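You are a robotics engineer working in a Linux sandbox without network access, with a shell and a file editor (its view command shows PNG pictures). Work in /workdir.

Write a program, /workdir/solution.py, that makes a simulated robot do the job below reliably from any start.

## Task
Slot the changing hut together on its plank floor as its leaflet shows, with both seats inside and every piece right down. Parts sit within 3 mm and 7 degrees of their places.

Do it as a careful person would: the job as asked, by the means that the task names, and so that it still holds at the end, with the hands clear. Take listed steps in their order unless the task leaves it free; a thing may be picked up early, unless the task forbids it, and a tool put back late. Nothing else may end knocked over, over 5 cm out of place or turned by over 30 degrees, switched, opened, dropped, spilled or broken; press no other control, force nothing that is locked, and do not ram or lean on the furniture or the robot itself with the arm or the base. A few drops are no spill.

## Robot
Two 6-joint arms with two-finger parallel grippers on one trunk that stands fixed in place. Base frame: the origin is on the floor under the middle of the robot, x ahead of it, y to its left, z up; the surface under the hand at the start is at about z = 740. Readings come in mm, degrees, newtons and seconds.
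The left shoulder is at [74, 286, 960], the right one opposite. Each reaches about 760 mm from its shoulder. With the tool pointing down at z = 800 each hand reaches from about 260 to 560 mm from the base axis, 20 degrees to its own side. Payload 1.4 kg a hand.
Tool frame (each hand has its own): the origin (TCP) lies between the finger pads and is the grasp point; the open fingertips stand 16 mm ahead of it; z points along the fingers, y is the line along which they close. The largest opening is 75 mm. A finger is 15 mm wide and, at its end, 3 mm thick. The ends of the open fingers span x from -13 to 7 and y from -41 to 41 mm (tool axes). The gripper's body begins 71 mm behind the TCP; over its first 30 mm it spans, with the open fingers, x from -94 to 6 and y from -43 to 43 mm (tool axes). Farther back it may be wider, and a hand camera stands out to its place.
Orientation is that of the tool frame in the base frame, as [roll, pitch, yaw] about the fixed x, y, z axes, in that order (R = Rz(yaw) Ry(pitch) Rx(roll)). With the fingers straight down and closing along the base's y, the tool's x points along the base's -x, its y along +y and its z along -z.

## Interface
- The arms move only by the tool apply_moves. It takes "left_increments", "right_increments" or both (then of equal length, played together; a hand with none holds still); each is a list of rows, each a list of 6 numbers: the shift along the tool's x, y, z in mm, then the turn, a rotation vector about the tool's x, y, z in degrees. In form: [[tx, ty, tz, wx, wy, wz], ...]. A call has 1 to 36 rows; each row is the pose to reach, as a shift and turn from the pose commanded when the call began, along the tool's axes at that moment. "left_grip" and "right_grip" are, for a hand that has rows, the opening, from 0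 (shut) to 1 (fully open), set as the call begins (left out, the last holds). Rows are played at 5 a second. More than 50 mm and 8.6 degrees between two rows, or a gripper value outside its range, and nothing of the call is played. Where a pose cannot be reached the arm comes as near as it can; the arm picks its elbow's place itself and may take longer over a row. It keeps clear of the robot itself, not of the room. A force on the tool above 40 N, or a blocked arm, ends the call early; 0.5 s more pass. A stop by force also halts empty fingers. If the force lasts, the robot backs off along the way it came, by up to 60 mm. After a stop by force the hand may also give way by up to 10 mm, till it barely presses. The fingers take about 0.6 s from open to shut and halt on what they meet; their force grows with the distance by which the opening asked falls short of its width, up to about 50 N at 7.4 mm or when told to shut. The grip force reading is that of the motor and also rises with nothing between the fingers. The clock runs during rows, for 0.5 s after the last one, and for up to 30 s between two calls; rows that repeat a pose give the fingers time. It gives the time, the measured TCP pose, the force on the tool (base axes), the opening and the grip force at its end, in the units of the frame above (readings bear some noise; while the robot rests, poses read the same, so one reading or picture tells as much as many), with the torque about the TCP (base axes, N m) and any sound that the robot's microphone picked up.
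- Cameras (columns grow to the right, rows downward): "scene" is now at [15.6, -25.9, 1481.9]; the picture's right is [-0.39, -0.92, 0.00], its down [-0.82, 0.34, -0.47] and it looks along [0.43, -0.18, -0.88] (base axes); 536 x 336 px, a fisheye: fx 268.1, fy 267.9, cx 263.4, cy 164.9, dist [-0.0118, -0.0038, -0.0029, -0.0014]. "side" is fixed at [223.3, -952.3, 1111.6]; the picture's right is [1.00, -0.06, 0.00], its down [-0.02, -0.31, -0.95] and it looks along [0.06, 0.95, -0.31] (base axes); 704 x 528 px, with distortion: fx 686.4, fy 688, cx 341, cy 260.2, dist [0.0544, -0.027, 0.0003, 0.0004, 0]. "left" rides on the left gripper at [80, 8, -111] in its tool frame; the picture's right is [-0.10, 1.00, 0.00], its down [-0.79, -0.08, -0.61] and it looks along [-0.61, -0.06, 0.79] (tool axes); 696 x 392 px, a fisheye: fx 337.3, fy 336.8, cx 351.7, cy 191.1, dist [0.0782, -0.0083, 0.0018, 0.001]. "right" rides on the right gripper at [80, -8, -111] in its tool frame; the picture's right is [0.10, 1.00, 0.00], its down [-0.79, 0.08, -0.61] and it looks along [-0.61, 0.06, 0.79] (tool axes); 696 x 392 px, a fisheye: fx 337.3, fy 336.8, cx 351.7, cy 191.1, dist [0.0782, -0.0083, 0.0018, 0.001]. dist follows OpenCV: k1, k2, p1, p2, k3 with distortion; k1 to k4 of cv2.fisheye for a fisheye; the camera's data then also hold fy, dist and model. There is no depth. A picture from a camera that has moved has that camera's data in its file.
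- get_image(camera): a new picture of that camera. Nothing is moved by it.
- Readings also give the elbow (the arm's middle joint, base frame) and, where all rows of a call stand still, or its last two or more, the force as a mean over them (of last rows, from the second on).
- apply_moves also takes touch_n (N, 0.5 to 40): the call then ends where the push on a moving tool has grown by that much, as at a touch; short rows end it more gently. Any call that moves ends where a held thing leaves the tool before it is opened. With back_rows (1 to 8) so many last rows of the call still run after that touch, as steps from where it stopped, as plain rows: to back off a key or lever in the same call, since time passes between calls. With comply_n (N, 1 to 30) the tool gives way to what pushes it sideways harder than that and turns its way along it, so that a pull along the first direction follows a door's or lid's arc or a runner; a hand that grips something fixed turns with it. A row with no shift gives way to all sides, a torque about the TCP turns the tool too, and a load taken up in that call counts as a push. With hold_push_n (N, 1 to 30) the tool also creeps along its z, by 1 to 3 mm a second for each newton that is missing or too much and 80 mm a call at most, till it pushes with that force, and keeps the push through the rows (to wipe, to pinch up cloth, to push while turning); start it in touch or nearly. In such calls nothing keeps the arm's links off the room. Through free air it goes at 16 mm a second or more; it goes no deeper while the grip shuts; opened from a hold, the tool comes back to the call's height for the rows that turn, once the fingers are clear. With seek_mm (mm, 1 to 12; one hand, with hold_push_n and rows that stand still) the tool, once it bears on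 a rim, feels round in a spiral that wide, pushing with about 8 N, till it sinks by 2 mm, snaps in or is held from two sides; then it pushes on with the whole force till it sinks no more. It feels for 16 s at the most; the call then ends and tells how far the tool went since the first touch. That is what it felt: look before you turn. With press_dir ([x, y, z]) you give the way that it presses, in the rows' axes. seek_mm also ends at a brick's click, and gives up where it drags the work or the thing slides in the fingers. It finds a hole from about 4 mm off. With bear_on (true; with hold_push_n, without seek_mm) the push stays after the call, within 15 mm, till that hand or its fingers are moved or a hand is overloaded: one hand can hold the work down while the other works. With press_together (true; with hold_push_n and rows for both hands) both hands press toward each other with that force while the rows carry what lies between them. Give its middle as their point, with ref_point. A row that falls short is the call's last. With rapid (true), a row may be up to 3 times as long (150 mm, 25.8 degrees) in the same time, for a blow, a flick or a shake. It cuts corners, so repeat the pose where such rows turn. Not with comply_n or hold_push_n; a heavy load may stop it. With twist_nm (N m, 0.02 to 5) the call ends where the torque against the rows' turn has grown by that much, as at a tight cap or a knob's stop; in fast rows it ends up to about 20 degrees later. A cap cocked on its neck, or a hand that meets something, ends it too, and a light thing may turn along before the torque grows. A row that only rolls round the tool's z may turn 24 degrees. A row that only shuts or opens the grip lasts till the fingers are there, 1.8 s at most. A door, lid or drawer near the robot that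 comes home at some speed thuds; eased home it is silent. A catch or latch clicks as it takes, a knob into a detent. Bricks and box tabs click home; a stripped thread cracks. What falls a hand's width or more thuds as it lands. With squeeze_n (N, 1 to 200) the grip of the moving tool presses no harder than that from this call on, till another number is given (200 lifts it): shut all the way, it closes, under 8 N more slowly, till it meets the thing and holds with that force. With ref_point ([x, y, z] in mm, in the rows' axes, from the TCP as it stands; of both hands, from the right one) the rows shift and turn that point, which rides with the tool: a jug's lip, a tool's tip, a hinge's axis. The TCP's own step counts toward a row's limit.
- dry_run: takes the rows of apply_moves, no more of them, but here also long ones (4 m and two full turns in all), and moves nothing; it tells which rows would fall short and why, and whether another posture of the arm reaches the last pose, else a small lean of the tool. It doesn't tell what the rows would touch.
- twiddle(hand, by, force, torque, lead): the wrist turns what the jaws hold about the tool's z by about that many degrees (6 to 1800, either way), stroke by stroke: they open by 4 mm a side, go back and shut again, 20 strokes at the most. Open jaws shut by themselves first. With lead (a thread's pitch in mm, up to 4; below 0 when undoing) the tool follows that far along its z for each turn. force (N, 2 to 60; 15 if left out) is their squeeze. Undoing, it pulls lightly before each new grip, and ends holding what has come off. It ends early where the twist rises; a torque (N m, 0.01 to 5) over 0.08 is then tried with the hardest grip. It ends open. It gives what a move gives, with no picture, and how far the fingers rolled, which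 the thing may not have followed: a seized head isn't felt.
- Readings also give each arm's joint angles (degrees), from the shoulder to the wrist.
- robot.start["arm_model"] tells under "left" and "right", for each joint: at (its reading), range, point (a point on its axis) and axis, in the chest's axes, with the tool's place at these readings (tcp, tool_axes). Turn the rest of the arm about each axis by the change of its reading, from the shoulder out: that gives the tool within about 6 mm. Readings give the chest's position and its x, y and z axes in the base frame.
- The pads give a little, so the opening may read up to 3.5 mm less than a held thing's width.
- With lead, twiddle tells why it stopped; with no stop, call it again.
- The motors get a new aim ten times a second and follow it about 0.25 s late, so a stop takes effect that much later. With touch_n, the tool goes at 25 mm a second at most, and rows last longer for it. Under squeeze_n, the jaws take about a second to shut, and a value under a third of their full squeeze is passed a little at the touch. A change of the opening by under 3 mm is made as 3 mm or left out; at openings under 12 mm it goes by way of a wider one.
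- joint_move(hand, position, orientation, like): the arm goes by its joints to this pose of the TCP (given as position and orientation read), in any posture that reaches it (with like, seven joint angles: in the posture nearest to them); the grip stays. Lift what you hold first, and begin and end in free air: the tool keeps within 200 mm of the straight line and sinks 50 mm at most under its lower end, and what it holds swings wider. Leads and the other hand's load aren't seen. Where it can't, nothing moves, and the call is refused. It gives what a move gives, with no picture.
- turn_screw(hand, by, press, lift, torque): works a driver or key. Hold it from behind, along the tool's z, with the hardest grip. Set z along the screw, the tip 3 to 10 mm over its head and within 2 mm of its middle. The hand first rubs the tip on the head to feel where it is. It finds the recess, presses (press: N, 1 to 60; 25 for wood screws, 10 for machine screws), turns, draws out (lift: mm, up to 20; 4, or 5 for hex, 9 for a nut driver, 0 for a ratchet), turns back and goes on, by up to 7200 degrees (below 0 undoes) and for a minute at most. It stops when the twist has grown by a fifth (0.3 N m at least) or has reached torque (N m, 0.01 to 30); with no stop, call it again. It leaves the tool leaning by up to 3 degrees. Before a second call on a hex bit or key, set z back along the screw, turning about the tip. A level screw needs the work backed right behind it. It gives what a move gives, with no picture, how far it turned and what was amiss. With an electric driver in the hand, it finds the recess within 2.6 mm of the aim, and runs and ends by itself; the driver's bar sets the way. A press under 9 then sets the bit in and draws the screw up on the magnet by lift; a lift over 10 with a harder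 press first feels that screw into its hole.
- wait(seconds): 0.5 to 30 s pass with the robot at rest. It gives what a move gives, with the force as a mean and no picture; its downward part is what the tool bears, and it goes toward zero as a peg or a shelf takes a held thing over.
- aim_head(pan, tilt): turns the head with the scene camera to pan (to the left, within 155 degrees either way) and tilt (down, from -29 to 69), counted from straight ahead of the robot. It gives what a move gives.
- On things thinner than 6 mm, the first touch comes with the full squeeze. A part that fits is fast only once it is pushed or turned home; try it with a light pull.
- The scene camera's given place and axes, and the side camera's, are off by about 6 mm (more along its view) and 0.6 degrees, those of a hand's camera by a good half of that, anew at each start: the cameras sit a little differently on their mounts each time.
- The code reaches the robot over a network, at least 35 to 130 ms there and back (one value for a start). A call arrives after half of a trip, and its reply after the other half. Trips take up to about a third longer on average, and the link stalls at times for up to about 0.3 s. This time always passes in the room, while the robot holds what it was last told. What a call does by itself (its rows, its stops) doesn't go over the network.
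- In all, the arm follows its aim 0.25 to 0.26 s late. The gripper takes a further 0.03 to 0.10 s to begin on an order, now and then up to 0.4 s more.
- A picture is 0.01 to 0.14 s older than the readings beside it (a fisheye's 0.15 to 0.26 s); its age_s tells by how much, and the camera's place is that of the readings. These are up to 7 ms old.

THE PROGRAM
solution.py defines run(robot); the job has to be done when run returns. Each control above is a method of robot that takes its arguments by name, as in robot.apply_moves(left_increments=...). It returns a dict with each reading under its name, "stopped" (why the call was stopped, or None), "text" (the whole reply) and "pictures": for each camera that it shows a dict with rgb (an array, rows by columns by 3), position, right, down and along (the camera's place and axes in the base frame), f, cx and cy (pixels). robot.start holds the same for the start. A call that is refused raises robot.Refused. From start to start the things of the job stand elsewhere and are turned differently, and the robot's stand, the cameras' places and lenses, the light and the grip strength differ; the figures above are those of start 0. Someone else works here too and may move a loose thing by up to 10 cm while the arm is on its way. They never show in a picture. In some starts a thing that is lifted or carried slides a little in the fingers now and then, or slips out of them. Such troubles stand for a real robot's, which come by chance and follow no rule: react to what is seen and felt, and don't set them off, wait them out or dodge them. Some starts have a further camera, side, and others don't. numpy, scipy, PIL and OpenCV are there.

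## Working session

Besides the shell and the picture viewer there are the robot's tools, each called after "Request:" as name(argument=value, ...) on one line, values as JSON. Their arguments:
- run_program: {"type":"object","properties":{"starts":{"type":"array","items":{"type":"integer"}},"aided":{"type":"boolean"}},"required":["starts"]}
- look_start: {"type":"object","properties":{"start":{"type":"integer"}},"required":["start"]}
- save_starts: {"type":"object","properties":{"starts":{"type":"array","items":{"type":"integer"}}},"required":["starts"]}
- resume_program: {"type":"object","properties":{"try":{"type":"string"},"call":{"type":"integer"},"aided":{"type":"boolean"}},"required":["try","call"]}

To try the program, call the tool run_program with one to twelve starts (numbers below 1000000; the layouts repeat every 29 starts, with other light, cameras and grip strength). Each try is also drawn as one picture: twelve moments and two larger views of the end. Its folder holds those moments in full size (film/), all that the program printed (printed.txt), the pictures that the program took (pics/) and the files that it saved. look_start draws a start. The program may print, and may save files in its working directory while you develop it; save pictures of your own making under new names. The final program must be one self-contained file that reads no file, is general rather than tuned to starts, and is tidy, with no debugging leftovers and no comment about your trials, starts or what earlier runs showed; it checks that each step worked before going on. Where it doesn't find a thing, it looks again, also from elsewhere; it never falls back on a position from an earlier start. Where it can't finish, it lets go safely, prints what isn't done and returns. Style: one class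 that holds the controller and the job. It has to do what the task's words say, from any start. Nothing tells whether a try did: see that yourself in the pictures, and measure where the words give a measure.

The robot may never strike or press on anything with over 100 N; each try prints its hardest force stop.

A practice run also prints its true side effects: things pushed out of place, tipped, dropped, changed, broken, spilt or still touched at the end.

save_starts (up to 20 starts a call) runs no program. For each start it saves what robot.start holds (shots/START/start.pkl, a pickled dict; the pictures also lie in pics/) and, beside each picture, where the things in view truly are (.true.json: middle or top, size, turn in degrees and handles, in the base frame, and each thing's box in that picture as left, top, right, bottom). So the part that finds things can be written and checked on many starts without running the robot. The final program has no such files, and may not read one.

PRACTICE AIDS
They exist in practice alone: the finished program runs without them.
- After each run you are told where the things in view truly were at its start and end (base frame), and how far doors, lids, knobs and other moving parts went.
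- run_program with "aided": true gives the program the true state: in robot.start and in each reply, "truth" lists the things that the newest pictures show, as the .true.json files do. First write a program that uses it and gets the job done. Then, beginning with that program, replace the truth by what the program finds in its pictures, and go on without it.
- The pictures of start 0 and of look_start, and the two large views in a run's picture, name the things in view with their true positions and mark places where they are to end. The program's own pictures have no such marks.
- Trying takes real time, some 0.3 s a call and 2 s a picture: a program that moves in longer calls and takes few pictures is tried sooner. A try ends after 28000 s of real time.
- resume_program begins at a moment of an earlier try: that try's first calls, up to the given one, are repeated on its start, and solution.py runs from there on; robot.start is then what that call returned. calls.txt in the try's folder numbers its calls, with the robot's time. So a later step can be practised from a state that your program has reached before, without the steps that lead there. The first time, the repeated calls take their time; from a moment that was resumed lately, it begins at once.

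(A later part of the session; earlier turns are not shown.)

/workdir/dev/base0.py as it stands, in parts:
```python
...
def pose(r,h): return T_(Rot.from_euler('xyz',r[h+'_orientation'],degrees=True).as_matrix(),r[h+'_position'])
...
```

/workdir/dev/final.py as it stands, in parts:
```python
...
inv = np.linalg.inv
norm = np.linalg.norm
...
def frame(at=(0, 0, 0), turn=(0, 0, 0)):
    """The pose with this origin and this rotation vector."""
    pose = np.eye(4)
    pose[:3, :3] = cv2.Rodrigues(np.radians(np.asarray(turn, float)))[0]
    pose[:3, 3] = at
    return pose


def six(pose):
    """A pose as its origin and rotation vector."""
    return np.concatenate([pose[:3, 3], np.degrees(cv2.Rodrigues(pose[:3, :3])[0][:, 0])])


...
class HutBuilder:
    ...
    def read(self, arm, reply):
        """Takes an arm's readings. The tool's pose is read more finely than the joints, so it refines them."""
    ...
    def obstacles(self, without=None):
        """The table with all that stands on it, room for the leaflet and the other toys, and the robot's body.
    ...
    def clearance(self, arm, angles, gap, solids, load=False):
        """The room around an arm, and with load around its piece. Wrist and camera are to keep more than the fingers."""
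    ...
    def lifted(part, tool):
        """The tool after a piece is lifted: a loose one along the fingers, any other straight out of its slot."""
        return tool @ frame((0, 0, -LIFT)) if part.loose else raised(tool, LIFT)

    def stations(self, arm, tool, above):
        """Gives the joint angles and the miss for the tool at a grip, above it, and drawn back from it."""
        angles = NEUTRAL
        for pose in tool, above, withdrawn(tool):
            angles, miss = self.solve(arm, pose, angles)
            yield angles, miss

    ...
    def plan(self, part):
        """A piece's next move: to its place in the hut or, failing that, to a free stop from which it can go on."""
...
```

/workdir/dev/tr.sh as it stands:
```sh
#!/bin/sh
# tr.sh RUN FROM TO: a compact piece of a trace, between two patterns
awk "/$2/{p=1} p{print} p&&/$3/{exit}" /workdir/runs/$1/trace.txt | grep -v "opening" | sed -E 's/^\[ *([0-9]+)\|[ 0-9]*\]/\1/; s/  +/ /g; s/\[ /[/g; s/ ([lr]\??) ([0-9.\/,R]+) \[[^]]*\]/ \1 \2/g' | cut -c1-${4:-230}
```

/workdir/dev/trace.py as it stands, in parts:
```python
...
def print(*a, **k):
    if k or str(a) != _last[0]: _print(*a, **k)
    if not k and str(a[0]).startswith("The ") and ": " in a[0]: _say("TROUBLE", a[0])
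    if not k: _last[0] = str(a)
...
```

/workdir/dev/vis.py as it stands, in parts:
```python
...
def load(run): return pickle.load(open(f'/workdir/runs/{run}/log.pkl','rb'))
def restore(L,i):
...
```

```bash
cd /workdir; for s in 39 33; do dev/tr.sh 016_start$s "PLAN.*plain" "DONE doorway|FAILED doorway" 220 | grep -v "route\|vantage" | sed -E 's/F \[[^]]*\] //' | awk '/PLAN/{print;q=0} /shut/{q=1} q'; done
```

```text
531 PLAN c205 plain wall right final=True cost 0.4 w3 from [115.0 -255.0 53.0] y-90 p10 r0 to [70.2 -9.6 66.0] y-90 p10 r0 (15.4s)
571 shut c213 gap 2.0
574 glide c215 e35 off [-0.1 0.1 0.9] togoal [-245.2 -42.7 15.8 0.5 0.0 -0.1]
587 look#190 c220 l 1.00/148,0.93/254 r 1.00/177,0.93/470 | 0.88/496 inhand [0.8 -0.1 4.1 -0.1 -2.0 -0.0] togoal [5.9 -26.3 98.3 -6.0 0.2 0.3]
590 glide c221 e42 off [11.3 4.0 -2.5] togoal [4.9 -14.6 85.7 -2.8 -0.8 0.1]
596 shake c222 e50 off [0.8 0.7 -2.4] togoal [0.6 -0.8 55.6 -0.1 0.1 0.0]
596 look#193 c224 l 1.00/150,0.90/225 r 1.00/178,0.98/434 | 0.88/435 inhand [0.7 -0.1 -0.8 0.2 0.1 -0.0] togoal [0.1 0.8 55.4 0.8 -0.0 -0.2]
599 glide c225 e55 off [-1.1 -0.0 -5.0] togoal [0.0 1.6 38.0 0.4 -0.0 -0.2]
605 shake c226 e58 off [-0.1 0.7 15.7] togoal [0.6 -0.9 35.6 -0.8 0.1 0.0]
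605 look#196 c228 l 1.00/146,0.91/254 r 1.00/183,0.94/490 | 0.86/380 inhand [-0.3 0.1 0.1 0.0 -0.1 0.1] togoal [1.4 -0.6 38.2 -1.1 0.3 0.1]
609 glide c230 e57 off [-0.4 0.0 0.4] togoal [1.4 -0.2 42.9 -1.0 0.3 0.2]
610 glide c231 e54 off [-0.6 0.9 -1.8] togoal [0.6 0.9 41.1 0.2 0.3 -0.1]
610 look#200 c233 l 0.99/150,0.91/241 r 1.00/185,0.95/494 | 0.85/386 inhand [-0.0 -0.0 -0.1 -0.2 -0.1 -0.1] togoal [0.0 0.7 39.4 0.1 0.4 -0.1]
624 shake c235 e57 off [0.2 3.5 6.6] togoal [4.8 -0.8 35.8 -0.4 -1.2 -0.2]
628 shake c236 e58 off [-0.3 5.1 14.2] togoal [7.0 -0.5 34.5 -0.7 -1.7 0.0]
628 look#204 c238 l 1.00/145,0.89/218 r 1.00/163,0.98/529 | 0.89/392 inhand [-0.7 0.0 0.2 0.0 0.0 -0.0] togoal [5.7 -1.0 36.2 -0.7 -1.9 -0.2]
632 glide c240 e57 off [-0.7 -0.2 0.1] togoal [5.7 -0.2 40.3 -0.6 -2.1 -0.3]
634 glide c241 e54 off [0.0 0.1 -1.7] togoal [0.1 0.3 41.3 0.2 0.0 0.1]
634 look#208 c243 l 1.00/154,0.90/231 r 1.00/179,0.99/478 | 0.90/392 inhand [0.6 -0.0 0.0 -0.0 0.1 0.0] togoal [1.1 0.4 39.2 0.2 0.1 0.1]
648 shake c245 e56 off [1.0 1.2 -1.6] togoal [1.3 -1.2 27.4 -0.1 -0.1 0.1]
652 shake c246 e58 off [-0.2 -0.4 -2.2] togoal [-0.5 0.3 17.8 0.1 0.1 -0.0]
652 look#212 c248 l 0.99/137,0.90/255 r 1.00/174,0.96/541 | 0.84/338 inhand [-0.4 -0.0 0.0 0.0 0.2 0.1] togoal [-0.2 -0.5 18.5 -0.1 -0.1 -0.1]
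659 shake c249 e62 off [0.0 -0.4 5.8] togoal [-0.5 -0.6 -0.2 -0.5 0.1 -0.1]
659 look#214 c251 l 0.99/140,0.92/236 r 1.00/171,0.96/567 | 0.85/268 inhand [0.4 0.1 0.3 0.2 -0.1 -0.0] togoal [-0.1 0.1 0.2 -0.1 0.0 -0.0]
666 glide c254 e50 off [-1.6 -0.7 -0.7] F [-5.2 -0.4 -1.1]
666 look#218 c256 l 0.99/138,0.92/237 r 1.00/164,0.94/511 | 0.83/254 moved [-0.3 0.6 -0.9 0.6 -0.1 -0.0] togoal [0.1 0.6 -0.1 0.4 -0.1 -0.0]
673 DONE plain wall 143 floor [-0.1 0.1 0.0 0.0 0.0 0.1]
673 PLAN c257 doorway wall right final=True cost 1.6 w3 from [68.0 -255.0 60.0] y-90 p10 r0 to [-10.1 -9.9 73.0] y-90 p10 r0 (2.3s)
693 shut c264 gap 2.3
696 glide c266 e68 off [-2.6 0.5 -4.6] togoal [-244.4 -73.6 10.5 1.2 -0.0 -0.3]
711 look#232 c271 l 0.99/269,0.97/215 r 0.96/254,0.87/364 | 0.86/389 inhand [-2.6 0.1 0.9 -0.1 0.4 -0.2] togoal [0.2 2.2 94.9 0.4 -0.2 0.7]
714 glide c272 e77 off [-1.5 0.2 -2.6] togoal [0.3 1.9 85.4 0.3 -0.1 0.2]
720 shake c273 e83 off [-0.9 0.1 -3.7] togoal [-0.1 1.1 54.3 0.2 0.2 0.1]
720 look#235 c275 l 0.99/265,0.97/215 r 0.97/215,0.94/475 | 0.83/392 inhand [0.2 -0.1 -0.2 0.2 -0.1 0.1] togoal [-1.1 0.4 54.8 0.4 0.2 -0.1]
723 glide c276 e85 off [-0.3 -0.3 -1.4] togoal [-0.5 0.5 41.6 0.2 0.1 -0.0]
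729 shake c277 e88 off [0.3 0.6 -1.1] togoal [0.6 -0.6 18.9 -0.2 -0.1 0.0]
729 look#238 c279 l 0.99/265,0.98/191 r 0.94/115,0.99/593 | 0.83/375 inhand [0.6 -0.0 -0.0 0.3 -0.4 0.1] togoal [0.5 0.1 19.3 0.0 0.2 -0.2]
736 shake c280 e91 off [0.4 1.0 8.5] togoal [1.3 -1.0 2.5 -0.5 -0.2 -0.1]
736 look#240 c282 l 0.99/266,0.99/192 r 1.00/99,0.98/656 | 0.86/348 inhand [0.9 0.1 -0.4 0.2 -0.1 -0.1] togoal [1.6 -0.0 3.3 -0.2 -0.5 -0.1]
743 shake c283 e91 off [0.2 0.9 9.1] togoal [1.4 -0.6 3.2 -0.3 -0.4 0.0]
743 look#242 c285 l 1.00/262,0.98/197 r 1.00/98,0.97/668 | 0.86/357 inhand [-0.2 -0.0 -0.2 -0.0 0.0 0.0] togoal [1.6 -0.2 3.4 -0.5 -0.3 0.0]
750 shake c286 e91 off [-0.1 0.8 11.8] togoal [1.3 -0.5 2.9 -0.4 -0.4 -0.1]
750 look#244 c288 l 1.00/261,0.97/196 r 1.00/97,0.97/656 | 0.87/356 inhand [-0.0 -0.0 -0.1 -0.0 0.1 -0.1] togoal [1.9 -0.1 3.4 -0.6 -0.5 -0.0]
758 shake c289 e91 off [-0.7 1.0 14.9] togoal [1.9 0.2 3.0 -0.4 -0.7 -0.0]
758 look#246 c291 l 1.00/271,0.97/197 r 1.00/101,0.98/661 | 0.86/355 inhand [0.2 -0.0 -0.1 0.2 0.1 -0.0] togoal [2.1 0.3 3.4 -0.5 -0.8 -0.0]
763 shake c292 e90 off [-0.7 1.7 4.0] togoal [2.1 0.6 4.6 -0.1 -0.4 0.0]
763 look#248 c294 l 0.98/265,0.97/196 r 1.00/100,0.98/642 | 0.86/358 inhand [-1.1 0.0 1.0 -0.3 -0.1 0.1] togoal [1.1 0.0 3.4 -0.3 -0.1 0.1]
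770 glide c297 e81 off [-1.5 -1.5 -3.4] F [-1.5 -0.1 -1.1]
770 look#252 c299 l 1.00/261,0.98/195 r 0.97/160,0.90/491 | 0.89/358 moved [2.5 -2.3 -3.0 0.1 -0.4 -0.0] togoal [1.9 1.0 0.6 0.4 -0.2 -0.0]
777 DONE doorway wall 104 floor [-0.7 -0.7 0.0 0.0 0.0 0.0]
826 PLAN c316 plain wall right final=True cost 0.8 w3 from [115.0 -225.0 53.0] y90 p10 r0 to [69.6 18.4 66.0] y89 p10 r0 (2.1s)
846 shut c322 gap 1.9
849 glide c324 e93 off [-3.1 -0.4 -4.7] togoal [-242.3 -48.7 10.3 0.6 0.1 1.3]
862 look#280 c329 l 1.00/99,0.95/243 r 0.96/279,0.95/381 | 0.86/555 inhand [0.6 -0.1 -0.9 -0.2 -0.0 0.1] togoal [0.9 -1.4 100.7 0.2 0.0 0.5]
866 glide c330 e72 off [-1.3 -0.5 -5.5] togoal [-1.3 1.7 82.7 0.4 0.7 0.0]
871 shake c331 e77 off [-0.1 -0.2 -1.7] togoal [-0.6 0.2 56.4 0.1 0.3 -0.1]
871 look#283 c333 l 1.00/100,0.92/267 r 0.97/251,0.95/500 | 0.89/496 inhand [0.3 -0.0 -0.2 0.2 -0.2 -0.0] togoal [-1.1 -0.3 56.2 0.1 0.1 -0.1]
875 glide c334 e79 off [-0.4 -0.4 -0.9] togoal [-0.6 0.7 42.2 0.2 0.2 -0.1]
880 shake c335 e81 off [0.6 3.7 14.7] togoal [5.2 -1.0 34.2 -0.4 -1.4 0.0]
880 look#286 c337 l 1.00/88,0.91/263 r 0.97/247,0.89/489 | 0.86/445 inhand [0.1 -0.0 -0.1 -0.1 0.0 -0.1] togoal [5.6 -0.8 35.7 -0.5 -1.5 0.0]
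884 glide c339 e80 off [0.1 -1.2 -2.7] togoal [3.8 -0.4 38.3 -0.1 -1.0 -0.1]
886 glide c340 e79 off [0.9 0.3 -0.4] togoal [0.2 -0.9 42.6 -0.0 0.0 -0.1]
886 look#290 c342 l 1.00/99,0.92/269 r 0.96/245,0.94/501 | 0.87/459 inhand [-0.4 0.1 0.3 0.0 0.1 0.1] togoal [-0.1 -0.5 41.4 -0.1 0.2 -0.2]
900 shake c344 e80 off [0.5 0.2 8.9] togoal [0.3 -1.4 37.9 -0.8 -0.0 -0.1]
904 shake c345 e81 off [0.5 0.4 17.1] togoal [0.4 -1.7 37.1 -1.1 -0.0 -0.1]
904 look#294 c347 l 0.92/96,0.88/248 r 0.94/241,0.97/551 | 0.84/466 inhand [-0.4 0.0 0.0 -0.1 0.1 0.0] togoal [1.9 -0.9 38.7 -1.2 0.1 0.0]
908 glide c349 e81 off [-1.2 -0.1 -2.0] togoal [1.7 0.4 40.9 -1.1 0.3 0.0]
910 glide c350 e79 off [-0.8 -0.1 -2.2] togoal [-0.4 0.8 40.9 -0.0 0.2 0.0]
910 look#298 c352 l 0.92/97,0.92/250 r 0.94/251,0.96/528 | 0.85/463 inhand [0.0 -0.0 -0.2 0.0 -0.2 0.0] togoal [-0.2 0.2 39.8 0.1 -0.0 -0.0]
924 shake c354 e81 off [-0.1 0.4 -0.8] togoal [0.4 0.1 28.2 0.1 0.0 -0.0]
928 shake c355 e82 off [0.1 -0.2 -0.9] togoal [-0.3 -0.0 19.2 0.0 0.2 -0.1]
928 look#302 c357 l 0.99/81,0.96/226 r 0.97/234,0.97/593 | 0.87/393 inhand [-0.1 -0.0 -0.0 0.0 -0.3 0.1] togoal [-0.1 -0.4 19.2 0.1 0.3 -0.1]
935 shake c358 e85 off [-0.1 0.3 6.3] togoal [0.2 0.1 0.3 -0.0 0.0 -0.1]
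935 look#304 c360 l 0.98/84,0.96/210 r 0.98/209,0.98/613 | 0.83/302 inhand [0.2 -0.1 -0.6 -0.1 0.0 -0.0] togoal [-0.3 0.5 1.0 0.2 -0.1 0.0]
942 glide c363 e79 off [-1.4 -0.9 -2.7] F [4.0 2.7 -0.6]
942 look#308 c365 l 1.00/84,0.97/221 r 0.98/255,0.94/533 | 0.81/278 moved [-0.5 -0.8 -1.2 -0.5 0.1 0.1] togoal [-0.7 0.1 0.1 -0.3 -0.0 0.1]
949 DONE plain wall 123 floor [-0.7 0.1 0.0 0.0 0.0 -1.6]
949 PLAN c366 doorway wall right final=True cost 0.8 w3 from [68.0 -225.0 53.0] y90 p10 r0 to [-10.2 20.4 66.0] y88 p10 r0 (1.3s)
960 shut c371 gap 2.2
963 glide c373 e107 off [-1.8 0.1 -3.0] togoal [-243.0 -83.6 12.0 0.2 -0.1 1.4]
978 look#320 c378 l 1.00/79,0.95/225 r 0.97/313,0.95/297 | 0.78/378 inhand [-1.0 -0.1 0.6 -0.3 -0.0 0.1] togoal [3.1 1.2 100.6 0.8 0.3 0.7]
981 glide c379 e93 off [-0.1 0.4 -3.2] togoal [0.1 0.6 84.9 0.4 0.3 0.2]
986 shake c380 e98 off [-0.6 -0.9 -1.3] togoal [-1.1 0.6 56.7 0.0 0.2 0.1]
986 look#323 c382 l 1.00/79,0.94/233 r 0.96/290,0.94/457 | 0.73/338 inhand [-1.2 0.1 1.5 -0.1 0.5 0.1] togoal [-0.7 0.4 55.4 0.1 0.7 -0.2]
990 glide c383 e101 off [-0.6 -0.3 -0.5] togoal [-0.5 0.6 42.6 0.0 0.2 -0.0]
995 shake c384 e102 off [-0.1 -1.3 16.1] togoal [-1.7 -0.8 36.2 -0.8 0.3 -0.4]
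995 look#326 c386 l 1.00/76,0.95/234 r 0.95/272,0.95/518 | 0.76/303 inhand [0.7 -0.1 1.2 0.0 0.9 -0.0] togoal [-3.1 -0.4 36.8 -1.0 1.3 -0.3]
999 glide c388 e102 off [-0.3 -0.6 -1.6] togoal [-4.0 -0.1 39.6 -1.0 1.5 -0.4]
1001 glide c389 e101 off [0.8 -0.8 0.1] togoal [-0.9 -0.7 43.1 0.1 0.2 -0.1]
1001 look#330 c391 l 1.00/75,0.94/231 r 0.94/283,0.97/491 | 0.79/321 inhand [0.4 0.0 -1.0 0.2 -0.1 -0.2] togoal [-1.1 -0.7 42.4 -0.1 -0.1 0.1]
1015 shake c393 e102 off [-0.3 -0.8 -2.3] togoal [-1.1 0.6 26.8 0.3 0.3 -0.0]
1019 shake c394 e103 off [-0.1 0.2 -0.7] togoal [0.3 0.3 19.3 0.1 -0.1 0.1]
1019 look#334 c396 l 1.00/76,0.97/234 r 0.94/252,0.98/551 | 0.87/283 inhand [0.3 0.0 -0.3 0.1 -0.6 0.0] togoal [-0.3 -0.3 19.5 0.1 -0.6 -0.2]
1027 shake c397 e105 off [0.6 -0.3 5.1] togoal [-0.7 -1.0 -0.7 -0.4 0.4 -0.4]
1027 look#336 c399 l 1.00/76,0.94/229 r 0.92/175,0.97/650 | 0.84/260 inhand [-0.9 -0.1 -1.2 -0.4 -0.9 0.2] togoal [1.3 -0.2 0.9 -0.0 -0.5 -0.3]
1034 shake c400 e105 off [0.1 1.0 6.8] togoal [1.4 -0.3 0.7 -0.2 -0.3 -0.1]
1034 look#338 c402 l 1.00/76,0.95/219 r 0.92/175,0.97/648 | 0.80/259 inhand [-0.5 0.1 0.5 -0.2 -0.4 -0.0] togoal [2.8 -0.3 0.3 -0.1 -0.9 -0.0]
1040 shake c403 e105 off [0.6 2.3 0.8] togoal [3.2 -0.5 1.1 0.0 -0.7 -0.1]
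1040 look#340 c405 l 1.00/75,0.95/224 r 0.91/172,0.97/636 | 0.83/262 inhand [0.2 0.0 0.3 0.2 0.1 -0.0] togoal [2.9 -0.6 0.1 -0.1 -0.7 -0.1]
1045 shake c406 e104 off [0.9 1.4 0.1] togoal [1.9 -0.7 0.5 0.1 -0.4 -0.1]
1045 look#342 c408 l 1.00/74,0.95/227 r 0.91/170,0.97/642 | 0.82/256 inhand [-0.1 0.0 0.2 0.0 0.1 0.0] togoal [2.3 -0.3 0.4 0.0 -0.3 -0.1]
1051 shake c409 e105 off [0.3 1.4 0.1] togoal [1.8 -0.2 0.5 -0.0 -0.3 -0.1]
1051 look#344 c411 l 1.00/75,0.96/220 r 0.92/168,0.97/630 | 0.78/262 inhand [-0.4 0.0 -0.2 -0.1 -0.2 0.0] togoal [1.7 -0.1 1.7 -0.4 -0.4 -0.1]
1058 glide c414 e100 off [-1.0 -1.7 -3.4] F [2.3 1.7 -0.6]
1058 look#348 c416 l 1.00/76,0.93/222 r 0.96/219,0.93/518 | 0.82/207 moved [-1.0 -0.8 -0.6 0.1 0.0 0.1] togoal [0.7 -0.7 1.1 -0.3 -0.4 0.1]
1066 DONE doorway wall 117 floor [-1.4 -0.1 0.0 0.0 0.0 -1.6]
```

```bash
cd /workdir; dev/tr.sh 016_start40 "FIND seat" "PLAN.*gable" 230 | sed -E 's/F \[[^]]*\] //' | head -90
```

```text
26 FIND seat
28 route right -> [-126.7 -191.3 145.9] y0 p-10 r0 top 148 (0.0s)
30 look#10 c14 r 0.94/436,0.99/513
30 spot seat [-166.2 -213.6 -15.0 0.0 -0.0 128.8]
30 spot seat [-173.1 -358.4 -16.2 -0.1 0.0 129.2]
30 spot roof [-38.0 -245.1 -16.7 0.3 0.0 90.1]
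30 PLAN c14 seat left final=True cost 4.5 w46 from [-164.0 -211.8 21.6] y39 p-15 r0 to [53.0 35.0 25.6] y-0 p-15 r0 (10.3s)
46 route right -> [-90.9 -513.4 274.4] y-37 p23 r0 top 274 (0.3s)
51 route left -> [-151.9 -202.1 79.6] y39 p-15 r0 top 280 (0.2s)
57 look#14 c18 l 0.94/429,1.00/55 | 0.97/63 moved [-0.0 0.3 0.4 0.1 -0.0 0.0] togoal [-248.8 216.6 -3.7 0.1 0.0 38.8]
60 !! 19 None ["left hand out of reach, approached as far as the arm can: row 7 (row 7: the arm would meet the robot's body; short by 4.0 mm and 0.0 degrees)"]
61 TROUBLE The seat: the left arm stopped short (out of reach).
61 PLAN c20 seat left final=True cost 6.0 w46 from [-164.2 -212.0 22.0] y39 p-15 r0 to [53.1 34.9 25.6] y-0 p-15 r0 (12.9s)
67 route left -> [-152.0 -202.2 79.9] y39 p-15 r0 top 85 (0.0s)
69 look#19 c23 l 0.94/433,1.00/51 | 0.98/61 moved [0.0 0.1 0.7 0.1 -0.0 0.2] togoal [-248.8 216.7 -3.0 0.2 0.0 39.0]
72 !! 24 None ["left hand out of reach, approached as far as the arm can: row 9 (row 9: the arm would meet the robot's body; short by 8.0 mm and 0.0 degrees)"]
73 TROUBLE The seat: the left arm stopped short (out of reach).
73 PLAN c25 seat left final=True cost 1.7 w20 from [-157.7 -224.7 17.0] y-51 p-0 r-0 to [50.2 20.9 20.0] y-90 p-0 r0 (4.8s)
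79 route left -> [-141.6 -211.7 73.3] y-51 p-0 r-20 top 89 (0.1s)
80 !! 27 stopped in row 3 (left hand): the held thing left the tool; the commanded pose is now the measured one []
81 TROUBLE The seat: the left arm stopped short (stopped in row 3 (left hand): the held thing left the tool; the commanded pose is now the measured one).
81 PLAN c28 seat left final=True cost 0.7 w20 from [-166.5 -213.8 17.0] y-51 p-0 r-0 to [50.2 34.9 20.0] y-90 p-0 r0 (4.7s)
86 route left -> [-150.4 -200.8 73.3] y-51 p-0 r-20 top 89 (0.4s)
92 look#27 c31 l 1.00/203,0.82/436 | 0.89/84 moved [1.5 -0.6 -3.4 -1.0 -0.4 3.3] togoal [-247.2 216.8 -6.4 -0.6 -0.7 42.3]
95 glide c32 e67 off [0.0 0.5 -0.1] F [-0.8 1.2 -0.6]
97 shut c33 gap 19.0
100 glide c35 e67 off [-1.4 2.6 -3.8] togoal [-244.9 218.5 19.6 18.5 6.1 42.1]
100 route left -> [49.9 35.1 46.4] y-90 p-0 r0 top 110 (0.4s)
105 vantage [3.9 -176.1 147.5] y80 p40 r-0 (2.1s)
113 look#35 c40 r 0.98/190,0.97/775 l 1.00/179,0.96/1637 | 0.77/75 inhand [0.8 0.1 -1.3 -0.4 0.1 -0.0] togoal [-1.7 2.7 30.8 0.0 -0.3 0.5]
117 glide c41 e87 off [-2.1 -0.4 -0.9] togoal [-0.2 2.3 15.1 0.3 -0.3 -0.0]
122 shake c42 e88 off [-0.4 0.3 7.0] togoal [0.3 0.4 2.0 -0.0 -0.1 0.2]
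122 look#38 c44 r 0.97/166,0.97/743 l 1.00/168,0.95/1815 | 0.81/64 inhand [0.1 -0.2 0.2 0.0 -0.8 -0.2] togoal [0.1 0.9 1.7 0.1 0.6 0.3]
130 shake c45 e88 off [-0.9 -0.0 7.4] togoal [0.1 0.8 1.4 -0.3 -0.3 0.2]
130 look#40 c47 r 0.96/165,0.96/735 l 1.00/162,0.92/1796 | 0.86/65 inhand [-1.9 -0.7 3.5 0.1 -4.2 -0.5] togoal [-3.6 1.5 -2.0 -0.2 3.9 0.7]
135 shake c48 e85 off [-2.3 -2.3 -1.2] togoal [-2.8 2.6 -0.7 0.5 0.9 0.3]
135 look#42 c50 r 0.96/163,0.96/724 l 1.00/169,0.93/1770 | 0.91/64 inhand [0.1 0.2 -0.4 -0.1 0.4 -0.2] togoal [-3.2 1.4 -0.7 0.2 0.7 0.6]
141 shake c51 e85 off [-1.0 -2.1 -1.4] togoal [-2.3 1.1 -0.9 0.1 0.3 0.5]
141 look#44 c53 r 0.96/161,0.95/725 l 1.00/171,0.93/1760 | 0.87/63 inhand [0.0 0.0 -0.1 -0.1 0.2 -0.1] togoal [-3.1 1.4 -0.5 -0.1 0.1 0.6]
146 shake c54 e85 off [-1.0 -2.3 -0.9] togoal [-2.7 1.0 -0.4 0.1 0.7 0.5]
146 look#46 c56 r 0.96/164,0.96/728 l 1.00/170,0.92/1776 | 0.88/59 inhand [0.3 0.1 -0.3 -0.0 0.0 -0.1] togoal [-2.7 1.3 -0.4 0.2 0.7 0.6]
152 shake c57 e85 off [-1.2 -2.4 -0.9] togoal [-2.7 1.3 -0.4 0.2 0.7 0.6]
152 look#48 c59 r 0.96/162,0.95/723 l 1.00/168,0.92/1768 | 0.84/63 inhand [-0.5 -0.2 0.9 0.0 -0.7 -0.2] togoal [-3.5 1.4 -1.2 0.2 1.3 0.8]
158 glide c62 e79 off [-0.7 1.0 -3.0] F [1.8 -1.2 -0.8]
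158 look#52 c64 r 0.97/220,0.98/766 l 1.00/169,0.96/1567 | 0.95/91 moved [2.0 -2.1 2.7 3.1 1.4 -0.9] togoal [-1.2 1.0 1.5 3.5 2.7 0.1]
165 DONE seat 139 floor [-0.7 0.7 0.0 0.0 0.0 -0.1]
165 PLAN c65 seat right final=False cost 2.0 w20 from [-173.2 -358.4 14.8] y-51 p-20 r0 to [-45.7 0.7 31.0] y180 p-20 r0 (5.7s)
172 route left -> [-91.1 377.1 279.9] y35 p26 r0 top 280 (0.1s)
178 route right -> [-145.2 -360.3 67.9] y-51 p-20 r-20 top 278 (0.0s)
181 look#57 c69 r 1.00/166,0.00/0 | 0.99/82 moved [0.4 -0.2 0.5 -0.2 -0.4 -0.2] togoal [-127.1 -358.8 -15.7 0.2 -0.5 129.1]
184 !! 70 None ["right hand out of reach, approached as far as the arm can: row 9 (row 9: the arm would meet the robot's body; short by 5.0 mm and 0.0 degrees)"]
185 TROUBLE The seat: the right arm stopped short (out of reach).
185 PLAN c71 seat right final=False cost 2.3 w20 from [-164.4 -369.0 15.2] y-51 p-10 r0 to [-59.7 0.7 31.0] y180 p-10 r0 (12.9s)
197 route right -> [-142.3 -364.1 70.8] y-51 p-10 r-20 top 85 (0.0s)
199 look#62 c74 r 1.00/201,0.00/0 | 0.96/84 moved [0.2 -0.1 0.0 -0.2 -0.4 -0.4] togoal [-127.1 -358.6 -15.7 0.6 -1.0 128.8]
203 glide c75 e142 off [-3.6 0.4 0.3] F [-1.8 0.2 0.9]
207 shake c76 e142 off [-1.1 0.8 -0.6] F [0.6 -0.4 -2.0]
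208 shut c77 gap 19.0
211 glide c79 e138 off [0.6 -0.2 -1.0] togoal [-124.2 -364.3 13.1 11.3 21.7 130.9]
211 route right -> [-58.1 0.7 56.4] y180 p-10 r-0 top 111 (0.6s)
223 vantage [67.6 201.8 145.9] y-80 p40 r0 (2.3s)
232 look#72 c85 l 1.00/163,0.91/255 r 0.94/294,0.96/1345 | 0.95/111 inhand [2.3 0.0 1.4 -0.5 5.0 0.4] togoal [1.5 -0.7 27.3 -1.0 -4.7 -0.9]
236 glide c86 e94 off [0.1 -0.7 0.3] togoal [0.1 -0.8 16.3 -0.4 -0.6 -1.6]
242 shake c87 e95 off [-0.2 1.3 5.6] togoal [-0.1 1.5 0.7 0.1 -0.7 -1.6]
242 look#75 c89 l 0.99/150,0.87/231 r 0.94/270,0.94/1550 | 0.99/107 inhand [0.1 -0.1 -0.1 -0.5 0.1 -0.0] togoal [1.0 1.3 1.5 -0.5 -0.8 -1.6]
249 shake c90 e95 off [1.2 2.3 7.0] togoal [1.5 2.5 1.2 0.1 -1.2 -1.6]
249 look#77 c92 l 0.99/150,0.86/210 r 0.93/243,0.96/1548 | 0.98/105 inhand [-0.1 -0.0 0.1 -0.3 -0.2 -0.0] togoal [1.9 2.4 1.5 -0.2 -1.1 -1.6]
254 shake c93 e96 off [1.8 3.2 1.3] togoal [2.2 3.5 2.0 0.2 -1.2 -1.5]
254 look#79 c95 l 0.99/152,0.87/229 r 0.93/247,0.95/1555 | 0.99/104 inhand [0.0 0.0 -0.1 -0.2 0.6 -0.1] togoal [2.5 3.3 1.8 -0.0 -1.8 -1.5]
260 shake c96 e95 off [1.2 2.3 1.2] togoal [1.3 2.5 1.8 0.1 -0.8 -1.8]
260 look#81 c98 l 1.00/154,0.87/229 r 0.94/297,0.95/1595 | 0.98/102 inhand [0.1 0.0 -0.1 -0.2 -0.5 -0.1] togoal [1.3 2.4 1.4 -0.0 -0.4 -1.7]
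265 shake c99 e96 off [1.3 2.8 2.3] togoal [1.4 3.2 2.9 0.4 -0.7 -1.5]
265 look#83 c101 l 1.00/156,0.88/222 r 0.94/278,0.95/1519 | 0.96/112 inhand [-0.0 -0.0 0.1 -0.3 -0.1 0.0] togoal [1.1 2.8 3.0 0.1 -0.6 -1.5]
271 shake c102 e97 off [0.6 1.1 0.8] togoal [0.7 1.3 1.4 0.1 -0.7 -1.7]
271 look#85 c104 l 1.00/154,0.86/213 r 0.93/271,0.95/1522 | 0.98/104 inhand [0.0 -0.0 -0.2 -0.1 0.2 -0.1] togoal [0.5 1.7 1.4 0.0 -0.9 -1.6]
277 glide c107 e93 off [-1.7 -1.9 -4.5] F [1.8 2.5 -0.7]
277 look#89 c109 l 1.00/164,0.91/208 r 0.94/282,0.93/1100 | 1.00/114 moved [-0.6 -0.1 -0.7 0.7 1.0 -0.1] togoal [0.1 1.2 0.8 0.7 0.1 -1.7]
285 PLAN c110 seat left final=True cost 0.0 w20 from [-44.6 0.6 31.8] y-2 p10 r1 to [50.2 -35.4 20.0] y-90 p10 r0 (0.3s)
286 route right -> [-90.3 -510.2 275.9] y-37 p23 r1 top 276 (0.1s)
296 route left -> [-54.9 0.1 90.9] y-2 p10 r1 top 278 (0.1s)
301 look#95 c115 l 1.00/322,0.98/1546 | 1.00/72 moved [0.3 0.2 -0.9 -0.5 0.3 -0.1] togoal [-35.7 -94.8 10.9 -0.2 0.5 88.1]
305 glide c116 e112 off [-0.9 0.9 -0.4] F [-0.5 0.2 0.5]
307 shut c117 gap 19.0
310 glide c119 e111 off [-1.3 1.1 -2.0] togoal [-37.9 -100.8 36.5 0.2 1.2 88.3]
310 route left -> [50.3 -33.9 47.6] y-90 p10 r0 top 89 (0.1s)
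315 vantage [-140.3 -122.1 177.1] y-20 p25 r-0 (2.3s)
323 look#103 c124 r 1.00/275,0.98/624 l 1.00/199,0.96/1494 | 0.80/93 inhand [-1.3 -0.2 -0.1 0.5 0.3 -0.2] togoal [-1.4 -3.1 26.7 -1.3 1.4 0.5]
327 glide c125 e83 off [-2.4 2.0 -2.1] togoal [-2.3 -2.6 13.8 -0.5 0.6 0.4]
332 shake c126 e84 off [0.0 -0.2 5.8] togoal [0.1 0.1 0.8 0.1 0.1 0.0]
332 look#106 c128 r 1.00/265,0.99/629 l 1.00/177,0.96/1726 | 0.80/75 inhand [-0.0 0.2 -0.0 0.2 -0.2 -0.1] togoal [-0.3 0.4 1.1 -0.2 -0.2 0.1]
```

```bash
cd /workdir; cat dev/seats.py; grep -n "spot\|PLAN.*seat" runs/016_start38/trace.txt | cut -c1-200
```

```text
# seats.py [N...]: plans the seats of layouts, with true places
import sys,os,time
args=sys.argv[1:]; sys.argv=['x','0']
exec(open('/workdir/dev/mock.py').read().split("if __name__")[0])
exec(open('/workdir/dev/final.py').read())
def world(n):
    w=Mock(n).w
    for a in w.arms: a.errors[:]=0; a.aim=a.angles=PARKED; a.gap=30; w.update(a)
    for p in w.parts: p.seen=True
    return w
def chain(w,p):
    s=''
    for k in range(4):
        t=time.time()
        try: m=w.plan(p)
        except (Trouble,W['Trouble']) as e: return s+f' NONE({time.time()-t:.0f}s)'
        final=any(m.goal is g for g in p.goals); a=m.arm
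        a.gap=w.opening(a,p,m.grip,m.postures[0]); r1=w.route(a,m.postures[2]); gap=a.gap
        a.aim=a.angles=m.postures[1]; a.part=p; a.hold=inv(m.grip.pose); a.gap=m.grip.width
        r2=w.route(a,list(w.stations(a,m.goal@m.grip.pose,w.hover(p,m.goal)@m.grip.pose))[1][0]); a.part=None; a.aim=a.angles=PARKED
        f=lambda T:' '.join(_ang(T).split(']')[1].split()[:3])
        s+=f" | {a.name[0]} w{m.grip.width}/{gap:.0f} c{m.cost:.0f} {f(p.pose@m.approach)} -> {'' if final else (m.goal[:2,3].round().tolist(),round(np.degrees(np.arccos(m.goal[2,2]))))} {f(m.goal@m.grip.pose)}{'' if r1 else ' NOWAY1'}{'' if r2 else ' NOWAY2'} {time.time()-t:.0f}s"
        if final: p.pose=m.goal; p.loose=False; return s
        lie=max(p.lies or [SAME],key=lambda l:l[2,:3]@m.goal[2,:3]); p.pose=flat(*m.goal[:2,3],w.ground(*m.goal[:2,3]),np.degrees(np.arctan2(m.goal[1,0],m.goal[0,0])))@lie if p.lies else m.goal
    return s+' LOOP'
if __name__=='__main__':
  for n in map(int,args or range(29)):
    w=world(n)
    for p in w.steps[:2]: print(n,(inv(w.base)@p.pose)[:2,3].round(),chain(w,p),flush=True)
12:[   32|  55]   spot seat [-175.5 -328.2  -16.1    0.0   -0.1  163.1]
13:[   32|  55]   spot seat False
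14:[   32|  56]   spot roof [ -38.6 -245.0  -15.9    0.2    0.0   90.0]
18:[   40|  63]   spot seat False
21:[   45|  77]   spot seat [-183.6 -180.2  -11.8  -68.9  -60.1   65.5]
22:[   45|  78] PLAN c20 seat right final=True cost 1.3 w20 from [-175.5 -328.2   14.9] y-17 p-10 r0 to [50.0 35.3 20.0] y-90 p-10 r0 (1.7s)
```

```bash
cd /workdir; python3 dev/seats.py 9 8 10 26 11 23; cat > /tmp/why.py <<'E'
import sys; A=sys.argv[1:]; sys.argv=['x']
exec(open('/workdir/dev/vis.py').read().split("if __name__")[0])
L=load(A[0]); looks=[i for i,e in enumerate(L['log']) if e['kind']=='look']
i=min(j for j in looks if j>=int(A[1])); b,e=restore(L,i); p=b.parts[int(A[2])]
for a in b.arms: a.part=None
print(p.name,six(p.pose),'base',six(inv(b.base)))
sol=b.obstacles(p)
for arm in b.arms:
    out=[]
    for g in p.grips:
        if (p.pose@g.pose)[2,2]>-.3: continue
        for lean in 0,10,20:
            tool=p.pose@g.pose@frame(turn=(np.copysign(lean,(p.pose@g.pose)[0,1]),0,0))
            st=list(b.stations(arm,tool,b.lifted(p,tool)))
            ms=[(round(norm(m[:3])),round(norm(m[3:]))) for a,m in st]; rs=[round(b.clearance(arm,a,g.width+12,sol),1) for a,m in st]
            if max(m[0] for m in ms)<1 and ms[0][1]<20:
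                yaw,pi,r=Rotation.from_matrix(tool[:3,:3]@np.diag([-1,1,-1])).as_euler("ZYX",degrees=True)
                out.append((min(rs),g.width,round(yaw),round(-pi),round(r),lean,[m[1] for m in ms],[float(r) for r in rs],st[0][0].round()))
    print(arm.name)
    for o in sorted(out,key=lambda o:-o[0])[:10]: print('  ',*o)
E
python3 /tmp/why.py 016_start38 60 2
```

```text
9 [ 199.0 -255.0]  | r w46/82 c11 y-8 p-20 r0 -> ([-45.0, 0.0], 12) y60 p53 r0 3s | r w20/56 c1 y-30 p10 r0 ->  y90 p10 r0 1s
9 [ 235.0 -408.0]  | r w20/56 c1 y-16 p0 r0 ->  y-90 p-0 r0 1s
8 [ 223.0 -181.0]  | l w20/56 c4 y-3 p0 r0 ->  y-90 p-0 r0 3s
8 [ 219.0 -300.0]  | r w46/58 c11 y76 p-0 r10 -> ([-45.0, 0.0], 85) y90 p-0 r0 7s | r w46/82 c8 y90 p30 r0 -> ([-45.0, 0.0], 12) y-60 p-43 r0 2s | l w20/56 c1 y-150 p10 r0 ->  y-90 p10 r0 0s
10 [ 292.0 -330.0]  | r w20/56 c1 y-2 p0 r0 ->  y-90 p-0 r0 0s
10 [ 279.0 -520.0]  | r w46/82 c10 y-113 p35 r0 -> ([-45.0, 0.0], 12) y120 p-38 r0 3s | r w20/56 c1 y30 p10 r0 ->  y-90 p10 r0 0s
26 [ 241.0 -255.0]  | r w20/56 c2 y41 p-0 r-0 ->  y90 p-0 r0 4s
26 [ 315.0 -421.0]  | r w46/82 c11 y-106 p25 r0 -> ([-45.0, 0.0], 12) y150 p-48 r0 3s | r w20/56 c1 y60 p10 r0 ->  y90 p10 r0 0s
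11 [ 194.0 -144.0]  | l w46/58 c7 y39 p-15 r0 ->  y-0 p-15 r0 4s
11 [ 187.0 -288.0]  | r w20/40 c11 y-51 p-0 r-20 ->  y90 p-0 r0 4s
23 [212.0 -47.0]  | l w20/56 c1 y28 p0 r0 ->  y-90 p-0 r0 1s
23 [ 186.0 -125.0]  | r w20/38 c8 y-46 p-10 r-10 -> ([-45.0, 0.0], 0) y180 p-10 r0 4s | l w20/56 c1 y0 p10 r0 ->  y-90 p10 r0 0s
seat [-183.6 -180.2  -11.8  -68.9  -60.1   65.5] base [409.2 -79.0 769.3   0.1  -0.0   0.1]
left
   4.9 46 -8 -10 -10 10 [9, 9, 10] [4.9, 13.8, 19.3] [68.0 80.0 27.0 59.0 74.0 66.0]
   4.1 46 -8 -5 -10 10 [7, 7, 7] [4.1, 11.5, 17.1] [69.0 79.0 27.0 60.0 79.0 65.0]
   4.0 46 -8 -5 -20 20 [0, 0, 0] [4.0, 24.4, 35.1] [68.0 76.0 36.0 52.0 73.0 63.0]
   3.9 46 -8 -15 -10 10 [12, 12, 13] [3.9, 16.6, 24.8] [66.0 81.0 27.0 59.0 70.0 66.0]
   3.6 46 -8 -10 -20 20 [1, 0, 0] [3.6, 23.8, 35.8] [66.0 81.0 27.0 58.0 69.0 63.0]
   3.2 46 -8 -10 0 0 [18, 19, 21] [3.2, 3.9, 5.3] [69.0 79.0 27.0 60.0 79.0 67.0]
   3.0 46 -8 -20 -10 10 [14, 15, 16] [3.0, 22.7, 38.2] [65.0 81.0 27.0 58.0 66.0 67.0]
   2.8 46 -8 -15 -20 20 [3, 3, 3] [2.8, 22.4, 36.7] [65.0 82.0 27.0 57.0 65.0 64.0]
   2.2 46 -8 -25 -10 10 [17, 18, 19] [2.2, 18.9, 40.2] [64.0 82.0 27.0 57.0 61.0 69.0]
   2.1 46 -8 -20 -20 20 [6, 5, 6] [2.1, 18.8, 41.6] [64.0 82.0 27.0 57.0 61.0 66.0]
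right
   12.3 46 -8 -15 0 0 [0, 0, 0] [12.3, 23.3, 31.4] [  8.0  21.0 144.0  27.0  84.0  13.0]
   11.8 46 -8 -20 0 0 [0, 0, 0] [11.8, 28.2, 40.5] [  7.0  26.0 139.0  32.0  83.0  12.0]
   8.8 46 -8 -25 0 0 [0, 0, 0] [8.8, 17.8, 28.2] [  6.0  31.0 135.0  36.0  82.0  10.0]
   8.5 46 -8 -15 0 0 [0, 0, 0] [8.5, 22.3, 30.4] [  8.0  22.0 144.0  26.0  84.0  13.0]
   8.2 46 -8 -20 0 0 [0, 0, 0] [8.2, 26.6, 38.9] [  7.0  27.0 140.0  31.0  83.0  12.0]
   7.7 46 -8 -15 -10 10 [0, 0, 0] [7.7, 26.9, 35.7] [ 15.0  23.0 141.0  31.0  92.0  20.0]
   7.5 46 -8 -25 0 0 [0, 0, 0] [7.5, 16.5, 26.9] [  6.0  32.0 135.0  35.0  82.0  10.0]
   7.5 46 -8 -20 -10 10 [0, 0, 0] [7.5, 26.4, 40.4] [ 13.0  28.0 136.0  35.0  90.0  18.0]
   7.1 46 -8 -10 -10 10 [0, 0, 0] [7.1, 12.4, 18.5] [ 16.0  19.0 145.0  27.0  93.0  22.0]
   6.9 46 -8 -25 -10 10 [0, 0, 0] [6.9, 17.0, 26.8] [ 12.0  33.0 132.0  39.0  89.0  16.0]
```

```bash
cd /workdir; cat > /tmp/why2.py <<'E'
import sys,time; A=sys.argv[1:]; sys.argv=['x']
exec(open('/workdir/dev/vis.py').read().split("if __name__")[0])
L=load(A[0]); looks=[i for i,e in enumerate(L['log']) if e['kind']=='look']
i=min(j for j in looks if j>=int(A[1])); b,e=restore(L,i); p=b.parts[int(A[2])]
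for a in b.arms: a.part=None
def ang(T):
    yaw,pi,r=Rotation.from_matrix(T[:3,:3]@np.diag([-1,1,-1])).as_euler("ZYX",degrees=True); return f"{T[:3,3]} y{yaw:.0f} p{-pi:.0f} r{r:.0f}"
bm=b.best_move
def best_move(part,source,goals,enough):
    t=time.time(); m=bm(part,source,goals,enough); print('bm',six(source),len(goals),enough,m and (m.arm.name,round(m.cost,1),ang(source@m.approach),ang(m.goal@m.grip.pose),six(m.goal)),round(time.time()-t)); return m
b.best_move=best_move
print(p.pose[:3,:3].round(2).tolist())
try: b.plan(p)
except Trouble as e: print(e)
E
python3 /tmp/why2.py 016_start38 60 2; grep -n "PLAN.*gable" runs/016_start38/trace.txt | head -1 | cut -c1-60;  grep -n "look#" runs/016_start38/trace.txt | sed -n 9,13p | cut -c1-60; grep -n "look#" runs/016_start40/trace.txt | grep -A3 -B3 "c29[0-9]" | cut -c1-60 | head; grep -n purple runs/016_start40/trace.txt | cut -c1-100
```

```text
[[0.14, -0.09, -0.99], [0.99, 0.01, 0.14], [0.0, -1.0, 0.09]]
bm [-183.6 -180.2  -11.8  -68.9  -60.1   65.5] 2 0 None 1
bm [-183.6 -180.2  -11.8  -68.9  -60.1   65.5] 108 12 None 2
bm [-183.6 -180.2  -11.8  -68.9  -60.1   65.5] 72 12 ('right', np.float64(6.9), '[-207.2 -176.9   -3.9] y-8 p-20 r0', '[-158.8  -60.0   -0.1] y-0 p-20 r-0', array([-135.0,  -60.0,   -8.0,  -65.6,  -65.6,   71.6])) 1
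bm [-135.0  -60.0   -8.0  -65.6  -65.6   71.6] 110 99 None 1
bm [-183.6 -180.2  -11.8  -68.9  -60.1   65.5] 71 12 ('right', np.float64(6.9), '[-207.2 -176.9   -3.9] y-8 p-20 r0', '[-155.7  -71.9   -0.1] y30 p-20 r0', array([-135.0,  -60.0,   -8.0,  -49.7,  -86.1,   93.9])) 1
bm [-135.0  -60.0   -8.0  -49.7  -86.1   93.9] 110 99 None 1
bm [-183.6 -180.2  -11.8  -68.9  -60.1   65.5] 70 12 ('right', np.float64(6.9), '[-207.2 -176.9   -3.9] y-8 p-20 r0', '[-155.7   71.9   -0.1] y-30 p-20 r-0', array([-135.0,   60.0,   -8.0,  -76.5,  -44.2,   48.2])) 1
bm [-135.0   60.0   -8.0  -76.5  -44.2   48.2] 110 99 None 1
bm [-183.6 -180.2  -11.8  -68.9  -60.1   65.5] 69 12 ('right', np.float64(6.9), '[-207.2 -176.9   -3.9] y-8 p-20 r0', '[-158.8   60.0   -0.1] y-0 p-20 r-0', array([-135.0,   60.0,   -8.0,  -65.6,  -65.6,   71.6])) 1
bm [-135.0   60.0   -8.0  -65.6  -65.6   71.6] 110 99 None 1
no hand can take it to its place
47:[  112| 237] PLAN c46 gable right final=True cost 1.3 w3 
37:[   98| 174]   look#33 c40 l 1.00/231,0.96/776 [-0.1 -0.0
40:[  105| 188]   look#37 c45 l 1.00/257,0.96/815 [-0.3  0.1
50:[  150| 259]   look#41 c49 r 1.00/262,0.99/373 [ 2.8 -0.9
58:[  181| 305]   look#51 c60 l 0.95/208,0.97/727 [ 3.4  1.1
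61:[  190| 326]   look#54 c64 l 0.92/218,0.98/647 [ 0.1  0.1
228:[  710|1356]   look#234 c277 r 0.91/116,0.93/264 [ 0.1 -
231:[  720|1386]   look#237 c281 r 0.92/135,0.90/249 [-0.5  
234:[  727|1405]   look#241 c286 r 0.93/137,0.97/245 [-0.2 -
239:[  744|1420]   look#246 c291 r 0.92/458,0.94/496 [-0.7  
244:[  756|1430]   look#250 c295 l 0.86/312,0.99/266 [-0.8 -
251:[  783|1487]   look#259 c305 r 0.90/218,0.95/240 [-0.6  
254:[  792|1518]   look#262 c309 r 0.90/215,0.97/216 [ 0.0  
257:[  799|1535]   look#266 c314 r 0.90/218,0.96/220 [ 0.2 -
212:[  662|1274] TROUBLE The purple door: no hand can take it to its place.
213:[  662|1276] TROUBLE The purple door: no hand can take it to its place.
214:[  662|1278] TROUBLE The purple door: no hand can take it to its place.
215:[  662|1280] TROUBLE The purple door: no hand can take it to its place.
216:[  662|1280] FAILED purple door
```

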